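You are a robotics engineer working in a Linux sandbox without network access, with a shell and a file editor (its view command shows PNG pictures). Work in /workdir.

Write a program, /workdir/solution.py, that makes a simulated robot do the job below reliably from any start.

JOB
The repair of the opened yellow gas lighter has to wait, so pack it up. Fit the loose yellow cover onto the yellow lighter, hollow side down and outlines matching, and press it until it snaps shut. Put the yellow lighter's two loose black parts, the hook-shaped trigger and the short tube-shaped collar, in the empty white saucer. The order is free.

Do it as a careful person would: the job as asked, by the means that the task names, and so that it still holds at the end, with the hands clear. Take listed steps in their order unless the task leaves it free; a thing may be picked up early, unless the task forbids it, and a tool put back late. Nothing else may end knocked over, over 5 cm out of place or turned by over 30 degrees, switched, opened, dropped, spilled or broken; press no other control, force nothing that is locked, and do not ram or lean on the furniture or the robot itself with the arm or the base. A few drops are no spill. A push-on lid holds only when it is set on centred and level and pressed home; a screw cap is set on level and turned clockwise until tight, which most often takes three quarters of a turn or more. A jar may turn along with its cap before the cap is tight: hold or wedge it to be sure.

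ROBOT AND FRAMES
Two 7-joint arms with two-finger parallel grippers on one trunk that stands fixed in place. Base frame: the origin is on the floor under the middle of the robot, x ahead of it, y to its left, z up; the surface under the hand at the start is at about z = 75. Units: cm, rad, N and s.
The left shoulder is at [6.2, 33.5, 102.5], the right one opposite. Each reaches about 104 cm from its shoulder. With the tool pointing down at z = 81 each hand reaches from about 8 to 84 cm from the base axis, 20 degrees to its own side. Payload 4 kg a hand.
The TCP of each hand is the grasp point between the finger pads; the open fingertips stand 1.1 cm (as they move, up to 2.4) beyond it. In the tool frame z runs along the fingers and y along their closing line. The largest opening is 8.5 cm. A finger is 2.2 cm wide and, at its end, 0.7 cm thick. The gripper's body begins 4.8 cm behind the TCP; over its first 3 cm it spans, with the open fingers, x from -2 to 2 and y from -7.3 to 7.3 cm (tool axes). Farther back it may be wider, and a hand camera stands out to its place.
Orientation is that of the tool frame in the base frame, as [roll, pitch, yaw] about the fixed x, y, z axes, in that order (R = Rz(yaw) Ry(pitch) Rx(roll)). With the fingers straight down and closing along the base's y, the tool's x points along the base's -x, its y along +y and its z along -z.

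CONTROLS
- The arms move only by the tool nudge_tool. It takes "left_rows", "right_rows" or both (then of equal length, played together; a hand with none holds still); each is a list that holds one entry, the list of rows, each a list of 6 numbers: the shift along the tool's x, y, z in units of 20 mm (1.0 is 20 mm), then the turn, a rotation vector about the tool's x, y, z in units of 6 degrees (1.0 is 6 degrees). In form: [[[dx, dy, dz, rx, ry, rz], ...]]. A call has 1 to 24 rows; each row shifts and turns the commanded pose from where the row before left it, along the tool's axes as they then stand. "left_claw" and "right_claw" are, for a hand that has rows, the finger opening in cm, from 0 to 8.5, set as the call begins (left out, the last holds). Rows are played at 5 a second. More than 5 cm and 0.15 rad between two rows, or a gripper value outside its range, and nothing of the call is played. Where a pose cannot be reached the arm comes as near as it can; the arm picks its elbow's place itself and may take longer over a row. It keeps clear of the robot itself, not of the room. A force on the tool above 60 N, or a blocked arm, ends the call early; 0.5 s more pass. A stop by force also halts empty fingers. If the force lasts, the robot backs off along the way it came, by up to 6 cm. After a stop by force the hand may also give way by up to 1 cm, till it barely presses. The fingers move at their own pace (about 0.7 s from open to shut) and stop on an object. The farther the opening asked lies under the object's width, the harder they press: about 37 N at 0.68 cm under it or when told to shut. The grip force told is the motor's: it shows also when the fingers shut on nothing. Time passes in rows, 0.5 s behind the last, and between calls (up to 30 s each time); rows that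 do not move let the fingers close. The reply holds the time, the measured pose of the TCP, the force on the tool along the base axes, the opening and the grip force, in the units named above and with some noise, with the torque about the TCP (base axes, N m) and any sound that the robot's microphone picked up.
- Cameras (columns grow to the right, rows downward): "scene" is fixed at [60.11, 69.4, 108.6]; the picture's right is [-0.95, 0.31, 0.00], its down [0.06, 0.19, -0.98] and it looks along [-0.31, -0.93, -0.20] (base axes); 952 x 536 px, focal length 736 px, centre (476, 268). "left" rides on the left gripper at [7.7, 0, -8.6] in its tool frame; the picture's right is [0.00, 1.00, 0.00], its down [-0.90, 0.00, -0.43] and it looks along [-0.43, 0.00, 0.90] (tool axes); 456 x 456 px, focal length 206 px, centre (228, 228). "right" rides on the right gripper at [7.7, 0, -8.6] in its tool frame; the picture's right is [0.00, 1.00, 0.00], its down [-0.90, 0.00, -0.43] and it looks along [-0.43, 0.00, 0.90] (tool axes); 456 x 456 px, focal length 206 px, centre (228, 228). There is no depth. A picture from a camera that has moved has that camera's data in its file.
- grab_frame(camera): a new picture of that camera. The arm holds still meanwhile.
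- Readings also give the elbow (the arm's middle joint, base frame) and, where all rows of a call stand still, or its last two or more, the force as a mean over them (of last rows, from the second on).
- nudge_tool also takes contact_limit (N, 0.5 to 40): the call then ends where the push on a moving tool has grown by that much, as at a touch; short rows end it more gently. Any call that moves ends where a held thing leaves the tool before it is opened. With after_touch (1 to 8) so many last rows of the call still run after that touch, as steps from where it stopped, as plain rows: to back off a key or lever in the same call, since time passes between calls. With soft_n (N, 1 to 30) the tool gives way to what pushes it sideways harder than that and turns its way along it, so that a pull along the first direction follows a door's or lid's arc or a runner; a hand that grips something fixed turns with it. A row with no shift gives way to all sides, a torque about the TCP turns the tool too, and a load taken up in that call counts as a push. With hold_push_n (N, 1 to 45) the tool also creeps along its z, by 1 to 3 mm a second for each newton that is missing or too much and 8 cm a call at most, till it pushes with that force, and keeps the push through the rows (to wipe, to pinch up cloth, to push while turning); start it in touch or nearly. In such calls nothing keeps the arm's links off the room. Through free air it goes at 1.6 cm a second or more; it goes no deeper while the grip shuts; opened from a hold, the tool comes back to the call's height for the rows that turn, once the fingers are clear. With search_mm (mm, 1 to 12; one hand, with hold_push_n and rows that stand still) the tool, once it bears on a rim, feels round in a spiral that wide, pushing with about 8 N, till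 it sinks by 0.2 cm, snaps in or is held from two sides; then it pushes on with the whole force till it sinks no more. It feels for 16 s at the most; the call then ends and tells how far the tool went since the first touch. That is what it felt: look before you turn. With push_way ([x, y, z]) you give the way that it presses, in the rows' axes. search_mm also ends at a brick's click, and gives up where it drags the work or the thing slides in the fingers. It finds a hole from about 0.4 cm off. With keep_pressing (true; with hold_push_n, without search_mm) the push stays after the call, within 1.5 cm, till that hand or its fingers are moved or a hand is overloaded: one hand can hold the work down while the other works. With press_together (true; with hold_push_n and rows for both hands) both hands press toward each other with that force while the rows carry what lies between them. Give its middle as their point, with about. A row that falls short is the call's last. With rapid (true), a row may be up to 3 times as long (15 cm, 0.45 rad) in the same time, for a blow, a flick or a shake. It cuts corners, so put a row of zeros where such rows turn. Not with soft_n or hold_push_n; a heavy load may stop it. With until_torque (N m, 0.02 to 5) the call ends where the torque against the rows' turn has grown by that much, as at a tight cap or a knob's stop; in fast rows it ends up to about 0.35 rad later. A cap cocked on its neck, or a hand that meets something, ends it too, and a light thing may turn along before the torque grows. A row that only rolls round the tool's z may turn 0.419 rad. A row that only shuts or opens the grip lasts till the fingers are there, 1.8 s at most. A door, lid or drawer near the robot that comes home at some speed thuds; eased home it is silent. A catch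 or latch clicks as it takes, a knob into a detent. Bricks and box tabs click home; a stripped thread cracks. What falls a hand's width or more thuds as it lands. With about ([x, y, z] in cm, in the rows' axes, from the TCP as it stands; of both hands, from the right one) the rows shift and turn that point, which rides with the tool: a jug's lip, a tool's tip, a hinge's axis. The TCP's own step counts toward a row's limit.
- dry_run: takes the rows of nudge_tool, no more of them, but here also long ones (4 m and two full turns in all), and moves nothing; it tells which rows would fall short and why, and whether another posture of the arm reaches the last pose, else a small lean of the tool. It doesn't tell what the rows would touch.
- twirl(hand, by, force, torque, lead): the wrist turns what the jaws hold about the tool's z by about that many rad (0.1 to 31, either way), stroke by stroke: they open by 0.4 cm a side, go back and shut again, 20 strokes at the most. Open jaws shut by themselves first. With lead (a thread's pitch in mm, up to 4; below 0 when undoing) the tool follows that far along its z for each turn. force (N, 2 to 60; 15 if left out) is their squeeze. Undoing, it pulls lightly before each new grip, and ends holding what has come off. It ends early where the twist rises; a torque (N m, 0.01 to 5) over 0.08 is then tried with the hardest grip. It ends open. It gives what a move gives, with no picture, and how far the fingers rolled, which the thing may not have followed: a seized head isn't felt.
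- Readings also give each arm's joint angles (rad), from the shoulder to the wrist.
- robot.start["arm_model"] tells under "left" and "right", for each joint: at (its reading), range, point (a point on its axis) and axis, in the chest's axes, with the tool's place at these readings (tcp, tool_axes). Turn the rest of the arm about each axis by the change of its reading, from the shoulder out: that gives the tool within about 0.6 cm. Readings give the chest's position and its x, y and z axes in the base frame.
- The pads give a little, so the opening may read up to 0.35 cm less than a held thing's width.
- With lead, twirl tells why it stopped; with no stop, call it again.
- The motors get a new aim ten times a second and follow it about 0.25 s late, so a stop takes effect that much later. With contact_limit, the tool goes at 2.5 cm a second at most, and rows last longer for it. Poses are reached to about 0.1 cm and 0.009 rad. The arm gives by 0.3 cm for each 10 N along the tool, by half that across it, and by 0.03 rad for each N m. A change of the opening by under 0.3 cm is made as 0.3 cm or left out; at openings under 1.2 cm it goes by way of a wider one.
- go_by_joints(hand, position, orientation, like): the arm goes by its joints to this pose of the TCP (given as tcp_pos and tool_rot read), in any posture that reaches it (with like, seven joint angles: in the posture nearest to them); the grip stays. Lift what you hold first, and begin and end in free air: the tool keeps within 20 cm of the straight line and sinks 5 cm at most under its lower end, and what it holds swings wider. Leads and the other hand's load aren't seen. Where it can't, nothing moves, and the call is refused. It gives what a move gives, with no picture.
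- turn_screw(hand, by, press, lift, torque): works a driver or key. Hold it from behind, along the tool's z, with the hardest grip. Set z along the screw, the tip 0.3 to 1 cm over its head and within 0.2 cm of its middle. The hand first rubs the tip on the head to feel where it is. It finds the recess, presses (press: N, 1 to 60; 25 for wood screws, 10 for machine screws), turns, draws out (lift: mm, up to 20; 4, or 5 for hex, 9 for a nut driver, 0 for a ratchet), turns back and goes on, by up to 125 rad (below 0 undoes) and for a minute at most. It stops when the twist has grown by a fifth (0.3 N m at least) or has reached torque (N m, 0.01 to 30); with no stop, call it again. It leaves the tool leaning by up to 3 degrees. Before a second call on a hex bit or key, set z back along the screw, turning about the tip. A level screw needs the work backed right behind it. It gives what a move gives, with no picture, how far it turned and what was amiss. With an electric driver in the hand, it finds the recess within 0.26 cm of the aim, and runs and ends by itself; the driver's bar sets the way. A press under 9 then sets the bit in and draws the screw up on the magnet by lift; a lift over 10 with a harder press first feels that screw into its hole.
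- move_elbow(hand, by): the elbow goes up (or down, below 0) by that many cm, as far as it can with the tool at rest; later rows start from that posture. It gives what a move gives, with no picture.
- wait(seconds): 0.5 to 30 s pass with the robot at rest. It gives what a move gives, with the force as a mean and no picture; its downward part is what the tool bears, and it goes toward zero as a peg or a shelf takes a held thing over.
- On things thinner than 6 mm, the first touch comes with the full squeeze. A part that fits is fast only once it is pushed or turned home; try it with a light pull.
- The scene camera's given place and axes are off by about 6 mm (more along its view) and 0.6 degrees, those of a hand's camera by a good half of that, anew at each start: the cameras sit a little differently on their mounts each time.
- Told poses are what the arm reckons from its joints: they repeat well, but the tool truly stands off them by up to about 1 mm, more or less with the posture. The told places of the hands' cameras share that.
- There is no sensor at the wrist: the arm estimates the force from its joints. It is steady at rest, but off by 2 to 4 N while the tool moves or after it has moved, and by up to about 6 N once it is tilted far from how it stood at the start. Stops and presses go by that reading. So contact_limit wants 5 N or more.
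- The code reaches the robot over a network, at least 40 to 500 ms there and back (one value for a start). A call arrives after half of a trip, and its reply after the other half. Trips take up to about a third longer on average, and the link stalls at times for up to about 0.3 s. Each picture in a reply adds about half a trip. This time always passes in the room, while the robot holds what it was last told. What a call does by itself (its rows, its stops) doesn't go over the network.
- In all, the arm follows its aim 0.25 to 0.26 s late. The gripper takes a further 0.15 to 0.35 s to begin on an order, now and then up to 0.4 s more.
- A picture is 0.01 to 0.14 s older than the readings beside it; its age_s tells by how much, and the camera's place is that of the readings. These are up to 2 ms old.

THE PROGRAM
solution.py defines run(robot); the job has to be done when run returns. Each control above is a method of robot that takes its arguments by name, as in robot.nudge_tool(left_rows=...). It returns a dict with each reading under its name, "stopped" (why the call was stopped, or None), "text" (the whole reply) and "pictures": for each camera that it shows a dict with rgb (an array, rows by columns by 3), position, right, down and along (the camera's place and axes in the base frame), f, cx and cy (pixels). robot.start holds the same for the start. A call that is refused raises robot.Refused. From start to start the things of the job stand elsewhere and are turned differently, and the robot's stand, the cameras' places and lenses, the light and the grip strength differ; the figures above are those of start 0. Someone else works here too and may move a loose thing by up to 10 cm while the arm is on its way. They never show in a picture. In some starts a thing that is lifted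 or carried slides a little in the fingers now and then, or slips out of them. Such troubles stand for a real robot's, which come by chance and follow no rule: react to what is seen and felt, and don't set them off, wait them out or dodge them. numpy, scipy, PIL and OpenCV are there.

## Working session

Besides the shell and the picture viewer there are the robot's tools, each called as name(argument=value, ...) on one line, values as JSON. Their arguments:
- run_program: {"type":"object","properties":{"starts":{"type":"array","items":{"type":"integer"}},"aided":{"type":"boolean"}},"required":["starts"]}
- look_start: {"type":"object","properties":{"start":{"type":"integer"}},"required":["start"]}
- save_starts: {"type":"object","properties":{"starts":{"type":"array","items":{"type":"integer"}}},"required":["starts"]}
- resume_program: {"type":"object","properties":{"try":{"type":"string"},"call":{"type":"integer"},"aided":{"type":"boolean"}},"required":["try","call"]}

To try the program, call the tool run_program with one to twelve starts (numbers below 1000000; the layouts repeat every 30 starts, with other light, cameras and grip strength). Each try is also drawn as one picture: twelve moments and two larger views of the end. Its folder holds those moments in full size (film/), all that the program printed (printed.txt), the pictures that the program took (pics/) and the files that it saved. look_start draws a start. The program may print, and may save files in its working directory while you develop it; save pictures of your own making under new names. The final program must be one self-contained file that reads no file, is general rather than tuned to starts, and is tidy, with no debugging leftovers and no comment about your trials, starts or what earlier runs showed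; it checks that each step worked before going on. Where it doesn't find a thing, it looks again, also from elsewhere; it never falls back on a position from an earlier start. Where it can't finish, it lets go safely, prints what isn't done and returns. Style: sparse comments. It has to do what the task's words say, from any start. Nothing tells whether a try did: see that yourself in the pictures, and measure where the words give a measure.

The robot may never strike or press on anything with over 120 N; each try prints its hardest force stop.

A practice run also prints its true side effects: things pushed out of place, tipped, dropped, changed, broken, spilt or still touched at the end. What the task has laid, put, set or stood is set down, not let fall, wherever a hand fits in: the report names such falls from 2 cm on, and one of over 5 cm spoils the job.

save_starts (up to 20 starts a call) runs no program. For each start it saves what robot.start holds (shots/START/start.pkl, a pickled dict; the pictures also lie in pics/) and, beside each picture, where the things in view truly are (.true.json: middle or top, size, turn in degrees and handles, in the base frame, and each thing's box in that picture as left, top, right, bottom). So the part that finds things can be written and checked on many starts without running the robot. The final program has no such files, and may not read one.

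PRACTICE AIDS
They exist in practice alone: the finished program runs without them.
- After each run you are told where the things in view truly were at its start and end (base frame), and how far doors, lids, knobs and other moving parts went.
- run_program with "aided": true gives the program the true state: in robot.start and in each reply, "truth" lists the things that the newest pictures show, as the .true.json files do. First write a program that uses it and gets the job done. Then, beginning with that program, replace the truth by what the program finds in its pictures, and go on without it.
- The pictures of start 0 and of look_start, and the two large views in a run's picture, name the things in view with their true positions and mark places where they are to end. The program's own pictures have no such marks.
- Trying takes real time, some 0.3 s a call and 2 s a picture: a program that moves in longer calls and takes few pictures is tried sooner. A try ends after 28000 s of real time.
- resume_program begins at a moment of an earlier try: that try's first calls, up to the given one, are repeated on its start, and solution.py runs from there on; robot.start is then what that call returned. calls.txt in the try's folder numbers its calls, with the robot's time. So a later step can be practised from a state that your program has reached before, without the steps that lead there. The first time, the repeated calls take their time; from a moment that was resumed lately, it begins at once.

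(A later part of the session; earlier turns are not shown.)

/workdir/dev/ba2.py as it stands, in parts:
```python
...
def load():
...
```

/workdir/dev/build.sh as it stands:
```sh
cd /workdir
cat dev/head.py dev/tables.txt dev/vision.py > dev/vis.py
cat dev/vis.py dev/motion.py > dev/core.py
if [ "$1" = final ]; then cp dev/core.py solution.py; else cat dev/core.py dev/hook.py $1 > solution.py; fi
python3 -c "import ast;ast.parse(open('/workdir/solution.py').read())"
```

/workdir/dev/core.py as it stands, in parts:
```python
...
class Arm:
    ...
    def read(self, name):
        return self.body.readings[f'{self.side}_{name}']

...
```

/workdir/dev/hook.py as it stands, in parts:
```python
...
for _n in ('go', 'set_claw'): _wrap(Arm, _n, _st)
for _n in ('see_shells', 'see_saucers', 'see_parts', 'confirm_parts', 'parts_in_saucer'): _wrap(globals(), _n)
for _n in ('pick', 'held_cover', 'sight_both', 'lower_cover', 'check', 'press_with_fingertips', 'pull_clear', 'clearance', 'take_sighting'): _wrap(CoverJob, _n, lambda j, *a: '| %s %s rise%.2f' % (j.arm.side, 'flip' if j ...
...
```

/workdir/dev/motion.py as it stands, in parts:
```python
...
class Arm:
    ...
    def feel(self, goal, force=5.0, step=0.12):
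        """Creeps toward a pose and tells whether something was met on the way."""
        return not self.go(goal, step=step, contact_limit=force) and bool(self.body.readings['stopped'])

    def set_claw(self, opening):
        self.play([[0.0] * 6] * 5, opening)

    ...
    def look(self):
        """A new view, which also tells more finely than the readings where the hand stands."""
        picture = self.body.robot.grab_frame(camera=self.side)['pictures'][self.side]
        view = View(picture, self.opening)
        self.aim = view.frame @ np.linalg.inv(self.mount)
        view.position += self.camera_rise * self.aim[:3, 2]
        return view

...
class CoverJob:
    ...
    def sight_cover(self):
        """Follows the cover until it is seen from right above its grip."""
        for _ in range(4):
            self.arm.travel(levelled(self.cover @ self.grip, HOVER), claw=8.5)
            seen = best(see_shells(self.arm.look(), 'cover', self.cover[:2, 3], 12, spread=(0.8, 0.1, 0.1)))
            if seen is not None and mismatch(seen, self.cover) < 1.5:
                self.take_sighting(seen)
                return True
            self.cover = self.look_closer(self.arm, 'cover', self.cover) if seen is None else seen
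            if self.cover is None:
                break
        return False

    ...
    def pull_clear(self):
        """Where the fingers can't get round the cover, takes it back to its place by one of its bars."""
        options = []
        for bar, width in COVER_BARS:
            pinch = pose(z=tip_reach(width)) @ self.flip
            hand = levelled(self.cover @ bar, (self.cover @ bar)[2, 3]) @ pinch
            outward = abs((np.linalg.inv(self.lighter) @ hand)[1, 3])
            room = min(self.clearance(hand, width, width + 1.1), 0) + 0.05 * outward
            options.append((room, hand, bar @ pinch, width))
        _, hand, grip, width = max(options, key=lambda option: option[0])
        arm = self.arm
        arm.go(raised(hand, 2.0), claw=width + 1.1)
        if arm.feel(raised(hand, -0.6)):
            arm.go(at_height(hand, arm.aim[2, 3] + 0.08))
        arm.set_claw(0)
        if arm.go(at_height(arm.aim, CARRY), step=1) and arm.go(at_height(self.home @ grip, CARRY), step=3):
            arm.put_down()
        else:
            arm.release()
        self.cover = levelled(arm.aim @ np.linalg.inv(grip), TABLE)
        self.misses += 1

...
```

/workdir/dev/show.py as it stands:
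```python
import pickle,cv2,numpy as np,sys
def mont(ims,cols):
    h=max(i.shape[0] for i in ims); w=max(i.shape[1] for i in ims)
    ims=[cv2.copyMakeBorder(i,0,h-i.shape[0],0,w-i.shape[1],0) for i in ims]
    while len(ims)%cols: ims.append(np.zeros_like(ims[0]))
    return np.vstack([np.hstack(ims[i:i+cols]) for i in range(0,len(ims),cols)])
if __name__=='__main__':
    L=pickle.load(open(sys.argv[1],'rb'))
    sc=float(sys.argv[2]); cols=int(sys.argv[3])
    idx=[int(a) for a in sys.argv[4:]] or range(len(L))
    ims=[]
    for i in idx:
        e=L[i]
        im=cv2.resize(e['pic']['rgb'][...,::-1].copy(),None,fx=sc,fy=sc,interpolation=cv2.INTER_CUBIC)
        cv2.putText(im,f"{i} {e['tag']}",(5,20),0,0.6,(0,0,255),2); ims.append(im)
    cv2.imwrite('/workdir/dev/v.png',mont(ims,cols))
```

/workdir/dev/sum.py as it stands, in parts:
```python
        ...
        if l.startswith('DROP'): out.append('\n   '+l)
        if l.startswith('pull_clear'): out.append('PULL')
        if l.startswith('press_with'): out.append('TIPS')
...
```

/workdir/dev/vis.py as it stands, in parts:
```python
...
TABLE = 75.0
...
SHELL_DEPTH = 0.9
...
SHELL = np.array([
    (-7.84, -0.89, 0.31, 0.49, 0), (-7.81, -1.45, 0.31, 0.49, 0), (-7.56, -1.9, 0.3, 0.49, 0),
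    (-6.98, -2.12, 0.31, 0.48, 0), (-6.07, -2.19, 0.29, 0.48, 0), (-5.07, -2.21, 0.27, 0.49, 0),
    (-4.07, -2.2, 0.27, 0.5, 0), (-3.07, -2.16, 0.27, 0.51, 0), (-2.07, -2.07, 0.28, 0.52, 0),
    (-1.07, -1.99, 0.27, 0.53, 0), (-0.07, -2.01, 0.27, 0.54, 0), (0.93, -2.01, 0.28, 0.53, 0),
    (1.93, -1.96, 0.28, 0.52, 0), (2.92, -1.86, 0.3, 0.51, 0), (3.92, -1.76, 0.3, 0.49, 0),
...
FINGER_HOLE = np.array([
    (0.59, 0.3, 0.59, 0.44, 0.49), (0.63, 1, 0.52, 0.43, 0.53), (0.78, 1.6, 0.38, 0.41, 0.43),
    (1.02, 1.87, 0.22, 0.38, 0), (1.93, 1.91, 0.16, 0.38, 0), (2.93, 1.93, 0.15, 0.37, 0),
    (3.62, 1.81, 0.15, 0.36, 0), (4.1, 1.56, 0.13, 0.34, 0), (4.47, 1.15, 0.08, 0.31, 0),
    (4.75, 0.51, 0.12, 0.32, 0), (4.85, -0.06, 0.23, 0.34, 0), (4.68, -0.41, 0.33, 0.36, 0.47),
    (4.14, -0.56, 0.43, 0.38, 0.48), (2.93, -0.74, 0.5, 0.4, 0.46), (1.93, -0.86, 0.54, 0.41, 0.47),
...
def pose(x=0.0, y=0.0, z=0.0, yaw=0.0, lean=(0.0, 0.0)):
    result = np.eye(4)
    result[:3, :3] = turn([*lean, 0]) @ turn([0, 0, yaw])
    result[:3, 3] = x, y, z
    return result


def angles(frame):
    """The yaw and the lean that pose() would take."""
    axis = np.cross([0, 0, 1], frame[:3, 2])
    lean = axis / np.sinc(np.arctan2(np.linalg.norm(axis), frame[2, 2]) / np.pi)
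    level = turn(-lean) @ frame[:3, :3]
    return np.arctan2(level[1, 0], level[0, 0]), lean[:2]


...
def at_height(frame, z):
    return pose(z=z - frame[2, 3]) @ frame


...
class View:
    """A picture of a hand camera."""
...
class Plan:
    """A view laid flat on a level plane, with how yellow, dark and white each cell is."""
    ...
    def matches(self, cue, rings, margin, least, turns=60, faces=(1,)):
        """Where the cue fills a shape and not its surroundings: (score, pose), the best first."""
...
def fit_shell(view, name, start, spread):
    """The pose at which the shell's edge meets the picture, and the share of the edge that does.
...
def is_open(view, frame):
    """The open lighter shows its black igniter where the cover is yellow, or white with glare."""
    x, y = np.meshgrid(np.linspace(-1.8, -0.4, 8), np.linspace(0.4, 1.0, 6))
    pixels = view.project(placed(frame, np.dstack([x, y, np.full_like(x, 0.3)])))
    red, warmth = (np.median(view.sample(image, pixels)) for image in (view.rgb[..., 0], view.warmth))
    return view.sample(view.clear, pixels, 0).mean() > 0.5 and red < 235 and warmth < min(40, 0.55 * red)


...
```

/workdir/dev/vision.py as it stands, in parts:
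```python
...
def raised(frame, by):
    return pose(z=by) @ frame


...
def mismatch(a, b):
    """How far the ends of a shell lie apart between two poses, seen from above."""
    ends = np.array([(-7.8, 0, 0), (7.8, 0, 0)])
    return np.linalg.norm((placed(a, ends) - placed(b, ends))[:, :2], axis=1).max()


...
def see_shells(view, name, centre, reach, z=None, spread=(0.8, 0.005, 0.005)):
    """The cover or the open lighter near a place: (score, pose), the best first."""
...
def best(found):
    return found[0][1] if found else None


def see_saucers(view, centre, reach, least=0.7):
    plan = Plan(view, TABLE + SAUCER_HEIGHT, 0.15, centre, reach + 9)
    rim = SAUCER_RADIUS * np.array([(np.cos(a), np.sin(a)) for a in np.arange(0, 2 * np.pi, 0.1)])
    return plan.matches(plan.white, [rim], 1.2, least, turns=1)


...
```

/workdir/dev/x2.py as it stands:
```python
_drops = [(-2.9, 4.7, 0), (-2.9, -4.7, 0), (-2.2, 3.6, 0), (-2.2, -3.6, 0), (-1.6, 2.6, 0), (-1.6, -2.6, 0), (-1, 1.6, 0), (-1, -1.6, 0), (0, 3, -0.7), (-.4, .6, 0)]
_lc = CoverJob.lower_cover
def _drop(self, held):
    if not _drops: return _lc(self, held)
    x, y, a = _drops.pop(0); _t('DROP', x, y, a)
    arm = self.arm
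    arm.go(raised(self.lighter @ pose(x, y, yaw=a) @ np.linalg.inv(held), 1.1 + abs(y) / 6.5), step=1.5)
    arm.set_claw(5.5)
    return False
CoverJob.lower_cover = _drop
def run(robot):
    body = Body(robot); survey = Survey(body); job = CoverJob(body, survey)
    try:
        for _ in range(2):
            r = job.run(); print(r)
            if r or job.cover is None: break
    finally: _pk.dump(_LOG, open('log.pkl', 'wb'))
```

View /workdir/dev/v.png

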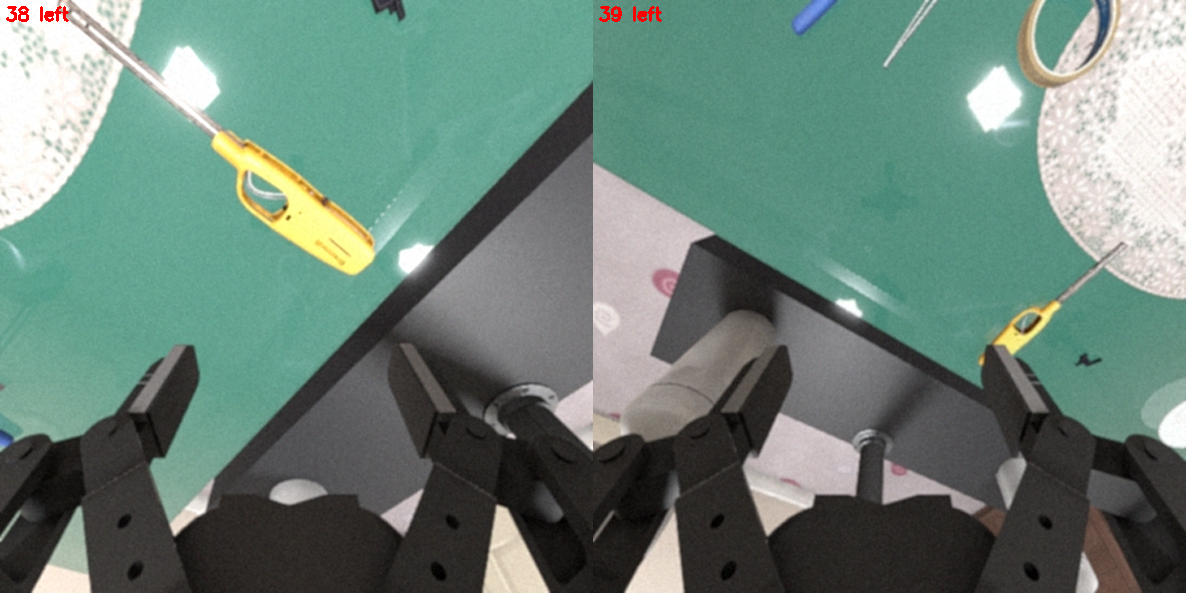

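```bash
cd /workdir; cat > dev/t8.py <<'E'
import sys,pickle,re,glob
sys.path.insert(0,'/workdir/dev')
from vis import *
def F(v):
    y,l=angles(v); return '<%.2f %.2f %.2f y%.1f l%.1f,%.1f>'%(*v[:3,3],np.degrees(y),*np.degrees(l))
for d in sorted(glob.glob(f'/workdir/runs/{sys.argv[1]}_start*')):
    L=pickle.load(open(d+'/log.pkl','rb')); T=open(d+'/trace.txt').read().split('\n'); print(d)
    for i,l in enumerate(T):
        if not l.startswith('DROP'): continue
        t=re.search(r'cov(\[.*)',next(x for x in T[i:] if x.startswith('set_claw')))[1]
        n=int(next(x for x in T[i:] if x.startswith('look')).split()[1]); c=np.array(eval(t.split('/')[0]))
        e=L[n]; v=View(e['pic'],e['opening']); print(l,t,n)
        for z in (75,76.1):
            plan=Plan(v,z+0.4,0.25,c[:2],12)
            for sc,fr in plan.matches(plan.yellow,[SHELL,FINGER_HOLE],1.2,0.35)[:3]:
                f,sh=fit_shell(v,'cover',at_height(fr,z),(0.8,0.1,0.1))
                print('    z',z,'%.2f'%sc,F(fr),'->',F(f),'%.2f'%sh,is_open(v,f))
E
python3 dev/t8.py 014 | grep -v "0.00 True\|0.00 False" | cut -c1-130
```

```text
/workdir/runs/014_start0
DROP -2.9 4.7 0 [29.8, 0.3, 75.5]/-11.0/0 10
    z 75 0.87 <30.05 0.30 75.40 y-12.0 l0.0,0.0> -> <29.92 0.22 74.92 y-11.2 l0.7,-0.1> 0.90 False
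    z 75 0.63 <32.55 -4.70 75.40 y0.0 l0.0,0.0> -> <32.61 -4.71 75.09 y-0.8 l-8.4,1.2> 0.61 True
    z 75 0.52 <23.05 1.30 75.40 y168.0 l0.0,0.0> -> <23.20 1.51 75.00 y163.9 l-1.4,-7.8> 0.22 False
    z 76.1 0.75 <30.30 0.30 76.50 y-12.0 l0.0,0.0> -> <29.92 0.22 74.92 y-11.2 l0.7,-0.1> 0.90 False
    z 76.1 0.54 <32.80 -4.45 76.50 y0.0 l0.0,0.0> -> <32.61 -4.70 75.12 y-0.8 l-7.7,1.0> 0.61 True
    z 76.1 0.49 <24.05 0.55 76.50 y174.0 l0.0,0.0> -> <23.35 0.60 75.35 y174.9 l-1.1,-7.3> 0.18 False
DROP -2.9 -4.7 0 [29.9, -9.5, 75.5]/-4.0/0 14
    z 75 0.68 <29.90 -9.75 75.40 y-6.0 l0.0,0.0> -> <29.97 -9.59 74.94 y-4.4 l-0.5,0.3> 0.98 False
    z 75 0.66 <32.65 -4.75 75.40 y0.0 l0.0,0.0> -> <32.74 -4.70 75.07 y-0.4 l10.1,3.0> 0.67 True
    z 75 0.43 <27.65 -4.75 75.40 y48.0 l0.0,0.0> -> <27.59 -4.68 75.02 y48.4 l0.9,1.7> 0.06 False
    z 76.1 0.58 <32.90 -5.00 76.50 y-6.0 l0.0,0.0> -> <32.75 -4.70 75.07 y-0.4 l10.7,3.1> 0.66 True
    z 76.1 0.57 <30.40 -9.75 76.50 y-6.0 l0.0,0.0> -> <29.97 -9.59 74.94 y-4.4 l-0.6,0.3> 0.98 False
    z 76.1 0.45 <28.65 -4.75 76.50 y48.0 l0.0,0.0> -> <28.43 -4.69 76.03 y48.6 l0.4,-1.0> 0.06 False
DROP -2.2 3.6 0 [30.4, -0.7, 75.9]/-3.0/12 17
    z 75 0.76 <30.40 -0.70 75.40 y-6.0 l0.0,0.0> -> <30.49 -0.82 75.45 y-3.2 l-13.7,-1.5> 0.82 False
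    z 75 0.58 <32.65 -4.95 75.40 y0.0 l0.0,0.0> -> <32.69 -4.90 75.27 y-1.5 l-5.7,-0.0> 0.55 True
    z 75 0.44 <23.15 -0.95 75.40 y180.0 l0.0,0.0> -> <22.77 -1.24 74.69 y-176.7 l-12.4,-1.4> 0.21 False
    z 76.1 0.73 <30.90 -0.95 76.50 y-6.0 l0.0,0.0> -> <30.49 -0.82 75.47 y-3.2 l-13.9,-1.6> 0.82 False
    z 76.1 0.50 <32.90 -4.70 76.50 y0.0 l0.0,0.0> -> <32.69 -4.89 75.30 y-1.5 l-5.4,-0.2> 0.53 True
    z 76.1 0.41 <24.15 -0.45 76.50 y174.0 l0.0,0.0> -> <24.36 -0.45 75.79 y170.5 l-12.4,-13.6> 0.26 False
DROP -2.2 -3.6 0 [30.5, -8.5, 76.0]/-2.0/16 20
    z 75 0.73 <30.25 -8.50 75.40 y0.0 l0.0,0.0> -> <30.62 -8.46 75.50 y-2.0 l14.9,-0.2> 0.70 False
    z 75 0.65 <32.50 -4.75 75.40 y0.0 l0.0,0.0> -> <32.72 -4.76 75.20 y-0.9 l13.7,2.4> 0.64 True
    z 75 0.45 <28.75 -5.75 75.40 y30.0 l0.0,0.0> -> <28.67 -5.63 74.60 y26.8 l0.5,-1.4> 0.16 False
    z 76.1 0.70 <30.75 -8.50 76.50 y0.0 l0.0,0.0> -> <30.62 -8.46 75.50 y-2.0 l14.9,-0.2> 0.70 False
    z 76.1 0.60 <33.00 -5.25 76.50 y0.0 l0.0,0.0> -> <32.72 -4.76 75.21 y-0.9 l13.5,2.4> 0.64 True
    z 76.1 0.45 <29.75 -5.00 76.50 y36.0 l0.0,0.0> -> <29.94 -4.81 76.16 y35.5 l3.8,1.6> 0.08 False
DROP -1.6 2.6 0 [31.2, -2.0, 76.2]/-6.0/23 23
    z 75 0.69 <30.95 -2.25 75.40 y-6.0 l0.0,0.0> -> <31.35 -2.21 75.79 y-6.1 l-22.3,0.7> 0.72 False
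    z 75 0.57 <32.95 -4.75 75.40 y-6.0 l0.0,0.0> -> <32.76 -4.66 74.92 y-4.4 l-7.1,2.1> 0.55 False
    z 75 0.42 <25.70 -4.25 75.40 y174.0 l0.0,0.0> -> <25.44 -4.40 74.92 y170.6 l0.1,-0.7> 0.18 False
    z 76.1 0.67 <31.45 -2.25 76.50 y-6.0 l0.0,0.0> -> <31.35 -2.21 75.81 y-6.1 l-22.4,0.7> 0.72 False
    z 76.1 0.55 <33.70 -4.50 76.50 y-6.0 l0.0,0.0> -> <33.10 -4.59 75.34 y-4.3 l-4.1,2.4> 0.41 False
    z 76.1 0.44 <26.70 -4.00 76.50 y174.0 l0.0,0.0> -> <26.91 -4.09 76.46 y172.5 l4.9,-1.7> 0.15 False
DROP -1.6 -2.6 0 [30.9, -5.9, 76.3]/-4.0/18 26
    z 75 0.68 <30.40 -5.40 75.40 y-6.0 l0.0,0.0> -> <30.90 -5.75 75.66 y-4.4 l16.7,2.2> 0.54 False
    z 75 0.50 <33.65 -4.90 75.40 y-6.0 l0.0,0.0> -> <32.95 -4.63 75.26 y-4.0 l9.5,0.3> 0.41 False
    z 75 0.48 <23.65 -6.15 75.40 y-168.0 l0.0,0.0> -> <23.79 -6.20 75.63 y-169.2 l0.5,-2.4> 0.13 False
    z 76.1 0.78 <30.90 -5.65 76.50 y-6.0 l0.0,0.0> -> <30.95 -5.77 75.77 y-4.4 l18.0,1.8> 0.54 False
    z 76.1 0.56 <34.15 -5.15 76.50 y-6.0 l0.0,0.0> -> <34.05 -5.22 77.08 y-5.6 l0.0,-3.8> 0.26 False
    z 76.1 0.51 <26.15 -6.15 76.50 y-168.0 l0.0,0.0> -> <26.11 -6.02 76.21 y-170.6 l0.7,0.2> 0.13 False
DROP -1 1.6 0 [31.8, -3.0, 76.2]/1.0/21 29
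    z 75 0.62 <31.55 -3.25 75.40 y6.0 l0.0,0.0> -> <31.94 -3.16 75.77 y0.9 l-20.9,-0.6> 0.69 False
    z 75 0.49 <25.05 -4.50 75.40 y-168.0 l0.0,0.0> -> <25.75 -4.15 75.60 y-174.6 l5.8,-11.2> 0.18 False
    z 75 0.45 <34.30 -4.75 75.40 y0.0 l0.0,0.0> -> <34.01 -4.63 75.61 y-3.6 l-6.6,7.6> 0.35 False
    z 76.1 0.66 <32.05 -3.25 76.50 y6.0 l0.0,0.0> -> <31.95 -3.16 75.79 y0.9 l-21.2,-0.8> 0.69 False
    z 76.1 0.50 <26.05 -4.50 76.50 y-168.0 l0.0,0.0> -> <26.29 -4.11 76.07 y-173.3 l1.6,-0.4> 0.17 False
    z 76.1 0.42 <34.80 -4.75 76.50 y-6.0 l0.0,0.0> -> <34.65 -4.60 76.02 y-5.5 l3.7,11.8> 0.28 False
DROP -1 -1.6 0 [31.4, -6.5, 76.3]/-8.0/25 32
    z 75 0.61 <30.90 -6.25 75.40 y-12.0 l0.0,0.0> -> <31.51 -6.37 75.89 y-7.9 l24.6,-2.4> 0.74 False
    z 75 0.49 <29.90 -3.25 75.40 y24.0 l0.0,0.0> -> <30.27 -2.99 75.02 y24.0 l0.4,2.7> 0.08 False
    z 75 0.46 <24.15 -6.25 75.40 y-168.0 l0.0,0.0> -> <24.50 -6.42 75.53 y-166.6 l0.8,-0.3> 0.10 False
    z 76.1 0.66 <31.65 -6.25 76.50 y-12.0 l0.0,0.0> -> <31.52 -6.37 75.90 y-7.8 l24.6,-2.5> 0.74 False
    z 76.1 0.48 <26.40 -6.25 76.50 y-168.0 l0.0,0.0> -> <26.59 -6.48 76.83 y-168.3 l0.5,1.2> 0.08 False
    z 76.1 0.43 <30.65 -3.25 76.50 y24.0 l0.0,0.0> -> <30.87 -2.87 75.67 y25.0 l-1.9,1.2> 0.08 True
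DROP 0 3 -0.7 [33.1, -1.0, 76.3]/-42.0/12 35
    z 75 0.81 <33.10 -1.00 75.40 y-42.0 l0.0,0.0> -> <33.27 -1.07 75.68 y-41.9 l-11.3,3.8> 0.77 False
    z 75 0.54 <27.60 3.50 75.40 y138.0 l0.0,0.0> -> <27.79 3.58 74.88 y132.3 l-11.3,-2.5> 0.20 False
    z 75 0.50 <33.10 -4.25 75.40 y-6.0 l0.0,0.0> -> <32.87 -4.21 75.49 y-2.5 l5.7,0.1> 0.51 True
    z 76.1 0.75 <33.35 -1.25 76.50 y-42.0 l0.0,0.0> -> <33.27 -1.07 75.69 y-41.9 l-11.4,3.8> 0.77 False
    z 76.1 0.52 <28.60 3.00 76.50 y132.0 l0.0,0.0> -> <28.60 3.00 75.87 y132.5 l-4.7,5.8> 0.16 False
    z 76.1 0.47 <34.85 -4.50 76.50 y-6.0 l0.0,0.0> -> <34.56 -4.33 76.03 y-2.7 l0.4,4.8> 0.31 False
DROP -0.4 0.6 0 [32.5, -3.4, 76.6]/-4.0/9 37
    z 75 0.59 <29.50 -3.90 75.40 y-6.0 l0.0,0.0> -> <29.98 -3.68 76.21 y-6.3 l-6.3,-16.9> 0.37 False
    z 75 0.52 <25.75 -4.15 75.40 y-174.0 l0.0,0.0> -> <27.36 -3.77 75.72 y178.8 l-3.8,-16.1> 0.26 False
    z 76.1 0.54 <26.50 -3.90 76.50 y180.0 l0.0,0.0> -> <26.90 -4.00 77.05 y-178.6 l-3.7,-3.0> 0.20 False
    z 76.1 0.51 <36.00 -3.40 76.50 y0.0 l0.0,0.0> -> <35.53 -3.61 76.71 y-3.4 l2.6,16.2> 0.25 False
/workdir/runs/014_start8
DROP -2.9 4.7 0 [39.8, -0.6, 75.5]/37.0/0 10
    z 75 0.85 <39.55 -0.60 75.40 y36.0 l0.0,0.0> -> <39.51 -0.76 75.00 y37.3 l1.5,1.5> 0.98 False
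    z 75 0.63 <44.80 -2.60 75.40 y48.0 l0.0,0.0> -> <44.78 -2.41 75.15 y44.8 l-8.1,-7.8> 0.71 True
    z 75 0.59 <34.55 -5.60 75.40 y-138.0 l0.0,0.0> -> <34.31 -5.82 74.77 y-136.9 l0.9,-3.8> 0.19 False
    z 76.1 0.75 <39.80 -0.35 76.50 y36.0 l0.0,0.0> -> <39.51 -0.76 75.00 y37.3 l1.5,1.5> 0.98 False
    z 76.1 0.57 <44.80 -2.10 76.50 y48.0 l0.0,0.0> -> <44.78 -2.41 75.16 y44.8 l-8.1,-7.8> 0.71 True
    z 76.1 0.57 <35.05 -5.10 76.50 y-138.0 l0.0,0.0> -> <34.63 -5.56 75.20 y-137.5 l2.6,-6.4> 0.20 False
DROP -2.9 -4.7 0 [46.7, -7.4, 75.5]/39.0/0 13
    z 75 0.84 <46.45 -7.65 75.40 y42.0 l0.0,0.0> -> <46.38 -7.58 74.99 y39.1 l0.8,0.8> 0.98 False
    z 75 0.68 <44.70 -2.15 75.40 y42.0 l0.0,0.0> -> <44.66 -2.17 75.06 y45.8 l8.1,12.8> 0.80 True
    z 75 0.54 <41.70 -12.65 75.40 y-138.0 l0.0,0.0> -> <41.71 -12.54 75.15 y-135.5 l4.0,-6.4> 0.20 False
    z 76.1 0.72 <46.70 -7.40 76.50 y42.0 l0.0,0.0> -> <46.38 -7.58 74.99 y39.1 l0.8,0.8> 0.98 False
    z 76.1 0.61 <45.20 -2.15 76.50 y42.0 l0.0,0.0> -> <44.66 -2.18 75.08 y45.8 l8.1,12.7> 0.81 True
    z 76.1 0.51 <42.20 -12.15 76.50 y-138.0 l0.0,0.0> -> <41.85 -12.43 75.41 y-135.2 l6.2,-4.3> 0.19 False
DROP -2.2 3.6 0 [40.6, -0.3, 75.5]/39.0/0 16
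    z 75 0.82 <40.35 -0.55 75.40 y36.0 l0.0,0.0> -> <40.29 -0.59 74.97 y39.0 l0.7,0.8> 0.88 False
    z 75 0.62 <44.60 -2.55 75.40 y48.0 l0.0,0.0> -> <44.74 -2.47 75.11 y44.8 l-7.9,-7.5> 0.62 True
    z 75 0.58 <35.60 -5.55 75.40 y-132.0 l0.0,0.0> -> <35.18 -5.88 74.64 y-134.7 l0.6,-2.9> 0.20 False
    z 76.1 0.76 <40.60 -0.30 76.50 y36.0 l0.0,0.0> -> <40.29 -0.59 74.98 y39.0 l0.7,0.7> 0.88 False
    z 76.1 0.57 <44.60 -2.30 76.50 y48.0 l0.0,0.0> -> <44.71 -2.45 75.24 y44.9 l-6.4,-6.9> 0.66 True
    z 76.1 0.53 <35.85 -4.80 76.50 y-138.0 l0.0,0.0> -> <35.42 -5.68 74.96 y-135.3 l1.4,-5.6> 0.21 False
DROP -2.2 -3.6 0 [46.4, -6.4, 76.0]/43.0/15 20
    z 75 0.75 <45.90 -6.65 75.40 y42.0 l0.0,0.0> -> <46.06 -6.54 75.50 y42.4 l11.7,11.8> 0.76 False
    z 75 0.67 <44.90 -2.40 75.40 y42.0 l0.0,0.0> -> <44.94 -2.35 75.25 y43.5 l9.0,10.4> 0.69 True
    z 75 0.49 <42.90 -5.65 75.40 y72.0 l0.0,0.0> -> <43.06 -5.69 75.39 y67.2 l4.0,-6.0> 0.15 False
    z 76.1 0.74 <46.15 -6.40 76.50 y42.0 l0.0,0.0> -> <46.06 -6.54 75.51 y42.4 l11.7,11.8> 0.76 False
    z 76.1 0.61 <45.40 -2.40 76.50 y42.0 l0.0,0.0> -> <44.95 -2.35 75.25 y43.5 l8.9,10.3> 0.69 True
    z 76.1 0.47 <43.15 -4.65 76.50 y78.0 l0.0,0.0> -> <43.07 -4.25 75.99 y78.4 l-2.9,-2.3> 0.09 False
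DROP -1.6 2.6 0 [42.0, -1.5, 76.2]/37.0/24 23
    z 75 0.68 <41.50 -2.00 75.40 y36.0 l0.0,0.0> -> <41.78 -1.78 75.72 y36.8 l-16.4,-14.3> 0.71 False
    z 75 0.63 <44.75 -2.25 75.40 y42.0 l0.0,0.0> -> <44.85 -2.28 75.00 y42.4 l-5.7,-3.4> 0.56 False
    z 75 0.49 <39.75 -7.00 75.40 y-144.0 l0.0,0.0> -> <40.12 -6.47 76.04 y-142.8 l1.1,-3.0> 0.20 False
    z 76.1 0.65 <41.75 -1.75 76.50 y42.0 l0.0,0.0> -> <41.78 -1.77 75.74 y36.8 l-16.5,-14.4> 0.71 False
    z 76.1 0.60 <45.00 -1.75 76.50 y42.0 l0.0,0.0> -> <44.86 -2.26 75.03 y42.4 l-5.9,-3.7> 0.55 False
    z 76.1 0.52 <40.00 -6.25 76.50 y-144.0 l0.0,0.0> -> <40.19 -6.33 76.21 y-142.6 l1.8,-4.3> 0.20 False
DROP -1.6 -2.6 0 [44.6, -4.0, 76.3]/44.0/26 26
    z 75 0.69 <43.60 -4.25 75.40 y42.0 l0.0,0.0> -> <44.18 -4.09 75.84 y43.8 l16.6,16.9> 0.62 False
    z 75 0.51 <45.10 -1.50 75.40 y42.0 l0.0,0.0> -> <44.59 -1.82 75.27 y43.1 l7.4,6.9> 0.52 False
    z 75 0.51 <40.60 -8.00 75.40 y-120.0 l0.0,0.0> -> <40.61 -7.39 74.56 y-126.3 l10.0,-3.1> 0.17 False
    z 76.1 0.74 <44.10 -4.00 76.50 y42.0 l0.0,0.0> -> <44.18 -4.09 75.85 y43.8 l16.7,17.0> 0.62 False
    z 76.1 0.54 <45.85 -1.25 76.50 y42.0 l0.0,0.0> -> <45.86 -1.48 77.78 y41.8 l-6.7,-12.9> 0.29 False
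    z 76.1 0.53 <41.35 -7.75 76.50 y-120.0 l0.0,0.0> -> <41.47 -7.00 75.90 y-128.6 l14.9,-6.6> 0.15 False
DROP -1 1.6 0 [42.7, -0.7, 76.3]/45.0/23 29
    z 75 0.61 <42.20 -1.45 75.40 y48.0 l0.0,0.0> -> <42.54 -1.00 75.83 y44.4 l-15.5,-16.6> 0.70 False
    z 75 0.49 <38.70 -6.45 75.40 y-126.0 l0.0,0.0> -> <39.16 -5.59 76.09 y-129.5 l1.1,-1.3> 0.15 False
    z 75 0.46 <41.20 -4.45 75.40 y-144.0 l0.0,0.0> -> <41.38 -4.43 75.36 y-142.9 l-0.0,-0.7> 0.14 False
    z 76.1 0.63 <42.70 -1.20 76.50 y48.0 l0.0,0.0> -> <42.55 -0.99 75.87 y44.3 l-15.7,-16.9> 0.70 False
    z 76.1 0.53 <39.45 -5.70 76.50 y-126.0 l0.0,0.0> -> <39.24 -5.54 76.24 y-129.4 l2.3,-0.6> 0.14 False
    z 76.1 0.43 <45.70 -0.20 76.50 y42.0 l0.0,0.0> -> <45.51 -0.23 76.07 y40.2 l-5.9,10.9> 0.28 False
DROP -1 -1.6 0 [44.4, -2.5, 76.3]/40.0/27 32
    z 75 0.69 <43.40 -2.75 75.40 y36.0 l0.0,0.0> -> <43.96 -2.57 75.76 y39.4 l17.1,16.5> 0.58 False
    z 75 0.54 <39.65 -6.75 75.40 y-126.0 l0.0,0.0> -> <39.96 -5.95 74.72 y-131.4 l12.2,-9.7> 0.15 False
    z 75 0.45 <45.65 -0.50 75.40 y42.0 l0.0,0.0> -> <45.67 -0.68 75.68 y42.1 l0.9,1.5> 0.16 False
    z 76.1 0.72 <43.65 -2.50 76.50 y36.0 l0.0,0.0> -> <43.95 -2.58 75.76 y39.4 l17.0,16.4> 0.59 False
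    z 76.1 0.56 <40.15 -6.50 76.50 y-126.0 l0.0,0.0> -> <40.32 -6.54 77.16 y-127.1 l-1.0,1.2> 0.09 False
    z 76.1 0.52 <45.65 0.00 76.50 y42.0 l0.0,0.0> -> <46.08 0.16 78.35 y42.5 l-7.3,-2.3> 0.33 False
DROP 0 3 -0.7 [42.2, 1.3, 76.4]/3.0/12 35
    z 75 0.73 <41.70 1.30 75.40 y6.0 l0.0,0.0> -> <41.91 1.34 75.87 y2.2 l-10.1,-6.4> 0.72 False
    z 75 0.49 <44.45 -0.20 75.40 y36.0 l0.0,0.0> -> <43.67 -0.48 75.53 y40.9 l2.9,2.5> 0.54 False
    z 75 0.48 <34.70 0.30 75.40 y-174.0 l0.0,0.0> -> <34.18 0.09 74.47 y-169.9 l-2.5,-2.9> 0.15 False
    z 76.1 0.70 <42.70 1.30 76.50 y0.0 l0.0,0.0> -> <42.67 1.41 76.27 y2.3 l-14.9,-4.1> 0.49 False
    z 76.1 0.46 <35.70 0.30 76.50 y-174.0 l0.0,0.0> -> <35.53 0.08 75.92 y-168.8 l-2.9,4.5> 0.15 False
    z 76.1 0.41 <45.95 1.05 76.50 y36.0 l0.0,0.0> -> <45.24 0.82 76.07 y40.0 l-2.9,2.5> 0.27 False
DROP -0.4 0.6 0 [42.9, 0.2, 76.2]/45.0/21 37
    z 75 0.66 <42.40 -0.55 75.40 y48.0 l0.0,0.0> -> <42.70 -0.09 75.86 y45.2 l-15.0,-15.6> 0.67 False
    z 75 0.52 <38.65 -5.55 75.40 y-126.0 l0.0,0.0> -> <38.70 -5.34 75.76 y-129.0 l-1.4,0.8> 0.17 False
    z 75 0.48 <40.90 -3.30 75.40 y-144.0 l0.0,0.0> -> <40.86 -3.39 75.22 y-144.6 l-3.6,3.0> 0.20 False
    z 76.1 0.74 <42.90 -0.30 76.50 y48.0 l0.0,0.0> -> <42.67 -0.10 75.71 y45.4 l-14.5,-13.5> 0.65 False
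    z 76.1 0.55 <38.90 -5.30 76.50 y-132.0 l0.0,0.0> -> <38.84 -5.46 76.51 y-127.5 l-5.8,4.0> 0.17 False
    z 76.1 0.46 <40.90 -2.80 76.50 y-144.0 l0.0,0.0> -> <42.13 -1.82 77.25 y-143.6 l-5.2,-1.2> 0.23 False
```

```bash
cd /workdir; cat > dev/t9.py <<'E'
import sys,pickle,re,glob
sys.path.insert(0,'/workdir/dev')
from vis import *
def F(v):
    y,l=angles(v); return '<%.2f %.2f %.2f y%.1f l%.1f,%.1f>'%(*v[:3,3],np.degrees(y),*np.degrees(l))
L=pickle.load(open('runs/014_start0/log.pkl','rb'))
for n in (37,38,45):
    e=L[n]; v=View(e['pic'],e['opening']); print(n)
    for z in (75,76.1):
        plan=Plan(v,z+0.4,0.25,(32.5,-3.4),12)
        for sc,fr in plan.matches(plan.yellow,[SHELL],1.2,0.35)[:2]:
            f,sh=fit_shell(v,'cover',at_height(fr,z),(0.8,0.1,0.1))
            print('    z',z,'%.2f'%sc,F(fr),'->',F(f),'%.2f'%sh,is_open(v,f))
    for s in (pose(32.51,-3.42,76.1,-0.04),pose(32.85,-3.95,76.1,-0.05),pose(32.51,-3.42,75,-0.04)):
        for sp in (0.8,0.2):
            f,sh=fit_shell(v,'cover',s,(sp,0.1,0.1)); print('  seed',F(s),sp,F(f),'%.2f'%sh,is_open(v,f))
E
python3 dev/t9.py; python3 dev/show.py runs/014_start0/log.pkl 2 1 37
```

```text
37
    z 75 0.75 <31.00 -3.65 75.40 y-6.0 l0.0,0.0> -> <31.72 -3.65 76.74 y-5.8 l-7.2,-10.0> 0.42 False
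    z 75 0.60 <34.25 -3.65 75.40 y-6.0 l0.0,0.0> -> <34.38 -3.70 76.81 y-3.6 l-2.6,7.2> 0.46 False
    z 76.1 0.85 <32.75 -3.65 76.50 y-6.0 l0.0,0.0> -> <32.86 -3.69 76.58 y-4.0 l-13.8,-1.9> 0.00 False
    z 76.1 0.65 <29.50 -3.65 76.50 y-6.0 l0.0,0.0> -> <30.08 -3.68 76.35 y-6.2 l-6.0,-17.2> 0.34 False
  seed <32.51 -3.42 76.10 y-2.3 l0.0,0.0> 0.8 <32.72 -3.58 76.29 y-4.1 l-11.4,-1.0> 0.47 False
  seed <32.51 -3.42 76.10 y-2.3 l0.0,0.0> 0.2 <32.71 -3.59 76.21 y-4.0 l-10.2,-0.6> 0.47 False
  seed <32.85 -3.95 76.10 y-2.9 l0.0,0.0> 0.8 <32.86 -3.70 76.32 y-3.9 l-9.3,-0.9> 0.00 False
  seed <32.85 -3.95 76.10 y-2.9 l0.0,0.0> 0.2 <32.84 -3.70 76.24 y-3.8 l-7.5,-0.6> 0.00 False
  seed <32.51 -3.42 75.00 y-2.3 l0.0,0.0> 0.8 <32.64 -3.52 76.10 y-3.8 l-9.6,0.3> 0.50 False
  seed <32.51 -3.42 75.00 y-2.3 l0.0,0.0> 0.2 <32.58 -3.51 75.73 y-3.4 l-5.4,2.6> 0.45 False
38
    z 75 0.74 <32.75 -3.65 75.40 y-6.0 l0.0,0.0> -> <32.86 -3.87 76.20 y-2.9 l-3.2,5.7> 0.00 False
    z 75 0.66 <29.50 -3.90 75.40 y-6.0 l0.0,0.0> -> <28.88 -4.02 76.82 y-4.4 l1.1,-6.4> 0.19 False
    z 76.1 0.83 <32.75 -3.90 76.50 y-6.0 l0.0,0.0> -> <32.88 -3.89 76.31 y-2.8 l-3.4,6.3> 0.00 False
    z 76.1 0.64 <29.50 -3.90 76.50 y-6.0 l0.0,0.0> -> <29.18 -4.06 77.46 y-5.1 l-0.3,-16.6> 0.24 False
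  seed <32.51 -3.42 76.10 y-2.3 l0.0,0.0> 0.8 <32.87 -3.85 76.05 y-3.2 l-2.2,4.6> 0.00 False
  seed <32.51 -3.42 76.10 y-2.3 l0.0,0.0> 0.2 <32.87 -3.87 76.22 y-2.9 l-2.8,5.6> 0.00 False
  seed <32.85 -3.95 76.10 y-2.9 l0.0,0.0> 0.8 <32.88 -3.89 76.31 y-2.8 l-3.4,6.3> 0.00 False
  seed <32.85 -3.95 76.10 y-2.9 l0.0,0.0> 0.2 <32.88 -3.89 76.30 y-2.8 l-3.1,6.4> 0.00 False
  seed <32.51 -3.42 75.00 y-2.3 l0.0,0.0> 0.8 <32.86 -3.86 76.10 y-3.0 l-2.7,5.1> 0.00 False
  seed <32.51 -3.42 75.00 y-2.3 l0.0,0.0> 0.2 <32.80 -3.78 75.39 y-3.4 l-1.3,3.6> 0.00 False
45
    z 75 0.79 <32.00 -4.15 75.40 y-6.0 l0.0,0.0> -> <32.27 -4.10 75.38 y-4.8 l1.3,4.8> 0.00 False
    z 75 0.62 <28.75 -4.15 75.40 y-6.0 l0.0,0.0> -> <28.82 -4.05 76.32 y-1.4 l-2.7,-21.1> 0.25 False
    z 76.1 0.82 <32.25 -4.15 76.50 y-6.0 l0.0,0.0> -> <32.27 -4.10 75.40 y-4.8 l1.3,4.8> 0.00 False
    z 76.1 0.62 <29.00 -3.90 76.50 y174.0 l0.0,0.0> -> <29.20 -3.84 77.08 y179.5 l4.0,-15.7> 0.30 False
  seed <32.51 -3.42 76.10 y-2.3 l0.0,0.0> 0.8 <32.27 -4.10 75.40 y-4.8 l1.2,4.8> 0.00 False
  seed <32.51 -3.42 76.10 y-2.3 l0.0,0.0> 0.2 <32.34 -4.05 75.75 y-4.4 l-0.5,3.3> 0.00 False
  seed <32.85 -3.95 76.10 y-2.9 l0.0,0.0> 0.8 <32.27 -4.10 75.40 y-4.8 l1.2,4.8> 0.00 False
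  seed <32.85 -3.95 76.10 y-2.9 l0.0,0.0> 0.2 <32.35 -4.04 75.80 y-4.3 l-0.6,3.0> 0.00 False
  seed <32.51 -3.42 75.00 y-2.3 l0.0,0.0> 0.8 <32.27 -4.10 75.39 y-4.8 l1.3,4.8> 0.00 False
  seed <32.51 -3.42 75.00 y-2.3 l0.0,0.0> 0.2 <32.26 -4.11 75.29 y-4.8 l0.9,5.3> 0.00 False
```

View /workdir/dev/v.png

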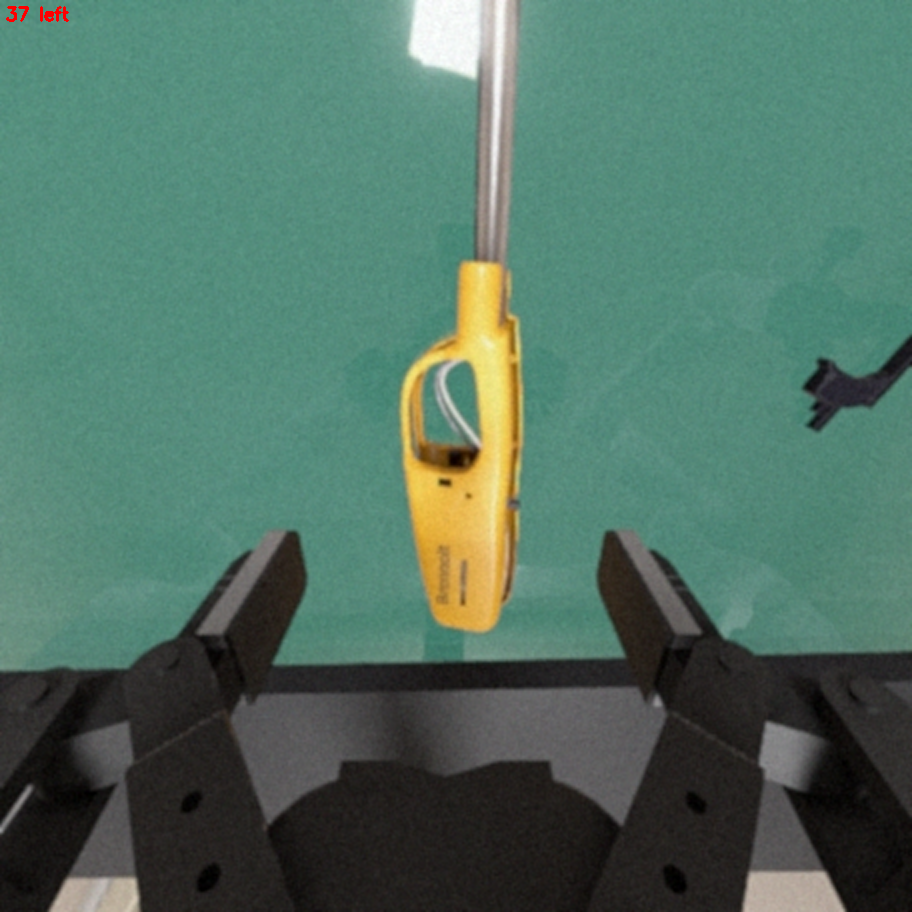

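```bash
cd /workdir; python3 - <<'E'
s=open('dev/vision.py').read()
def rep(a,b):
    global s
    assert s.count(a)==1,(a,s.count(a)); s=s.replace(a,b)
rep('''def see_saucers(''','''def see_cover_askew(view, lighter):
    """The rough pose of a cover that lies on the lighter so that their edges run together."""
    z = TABLE + SHELL_DEPTH + 0.25
    plan = Plan(view, z + 0.4, 0.25, lighter[:2, 3], 11)
    frame = best(plan.matches(plan.yellow, [SHELL], 1.2, 0.65))
    if frame is None or mismatch(frame, lighter) > 2 or is_open(view, lighter):
        return None
    return pose(*frame[:2, 3], z, angles(lighter)[0])


def see_saucers(''')
open('dev/vision.py','w').write(s)
s=open('dev/motion.py').read()
rep('''            seen = best(see_shells(self.arm.look(), 'cover', self.cover[:2, 3], 12, spread=(0.8, 0.1, 0.1)))
''','''            view = self.arm.look()
            seen = best(see_shells(view, 'cover', self.cover[:2, 3], 12, spread=(0.8, 0.1, 0.1)))
            if seen is None:
                seen = see_cover_askew(view, self.lighter)
                self.pressed |= seen is not None
''')
rep("if arm.feel(raised(hand, -0.6)):","if arm.feel(raised(hand, -0.15)):")
open('dev/motion.py','w').write(s)
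s=open('dev/hook.py').read()
rep("('see_shells', ","('see_shells', 'see_cover_askew', ")
open('dev/hook.py','w').write(s)
s=open('dev/x2.py').read()
s="_drops = [(-.4, .6, 0), (-.4, -.6, 0), (-.6, 1.0, 0), (-.6, -1.0, 0), (.6, 0, 0), (-1, 1.6, 0), (-1.2, -2, 0), (-.25, .4, 0), (-.25, -.4, 0), (0, 0, 0.05), (0, 0, 0)]\n"+s.split('\n',1)[1]
s=s.replace("arm.set_claw(5.5)","arm.set_claw(5.0)")
open('dev/x2.py','w').write(s)
E
sed -i "s/^        if l.startswith('pull_clear')/        if l.startswith('see_cover_askew') and res!='None': out.append('askew')\n&/" dev/sum.py
sh dev/build.sh dev/x2.py
```

```text
(no output)
```

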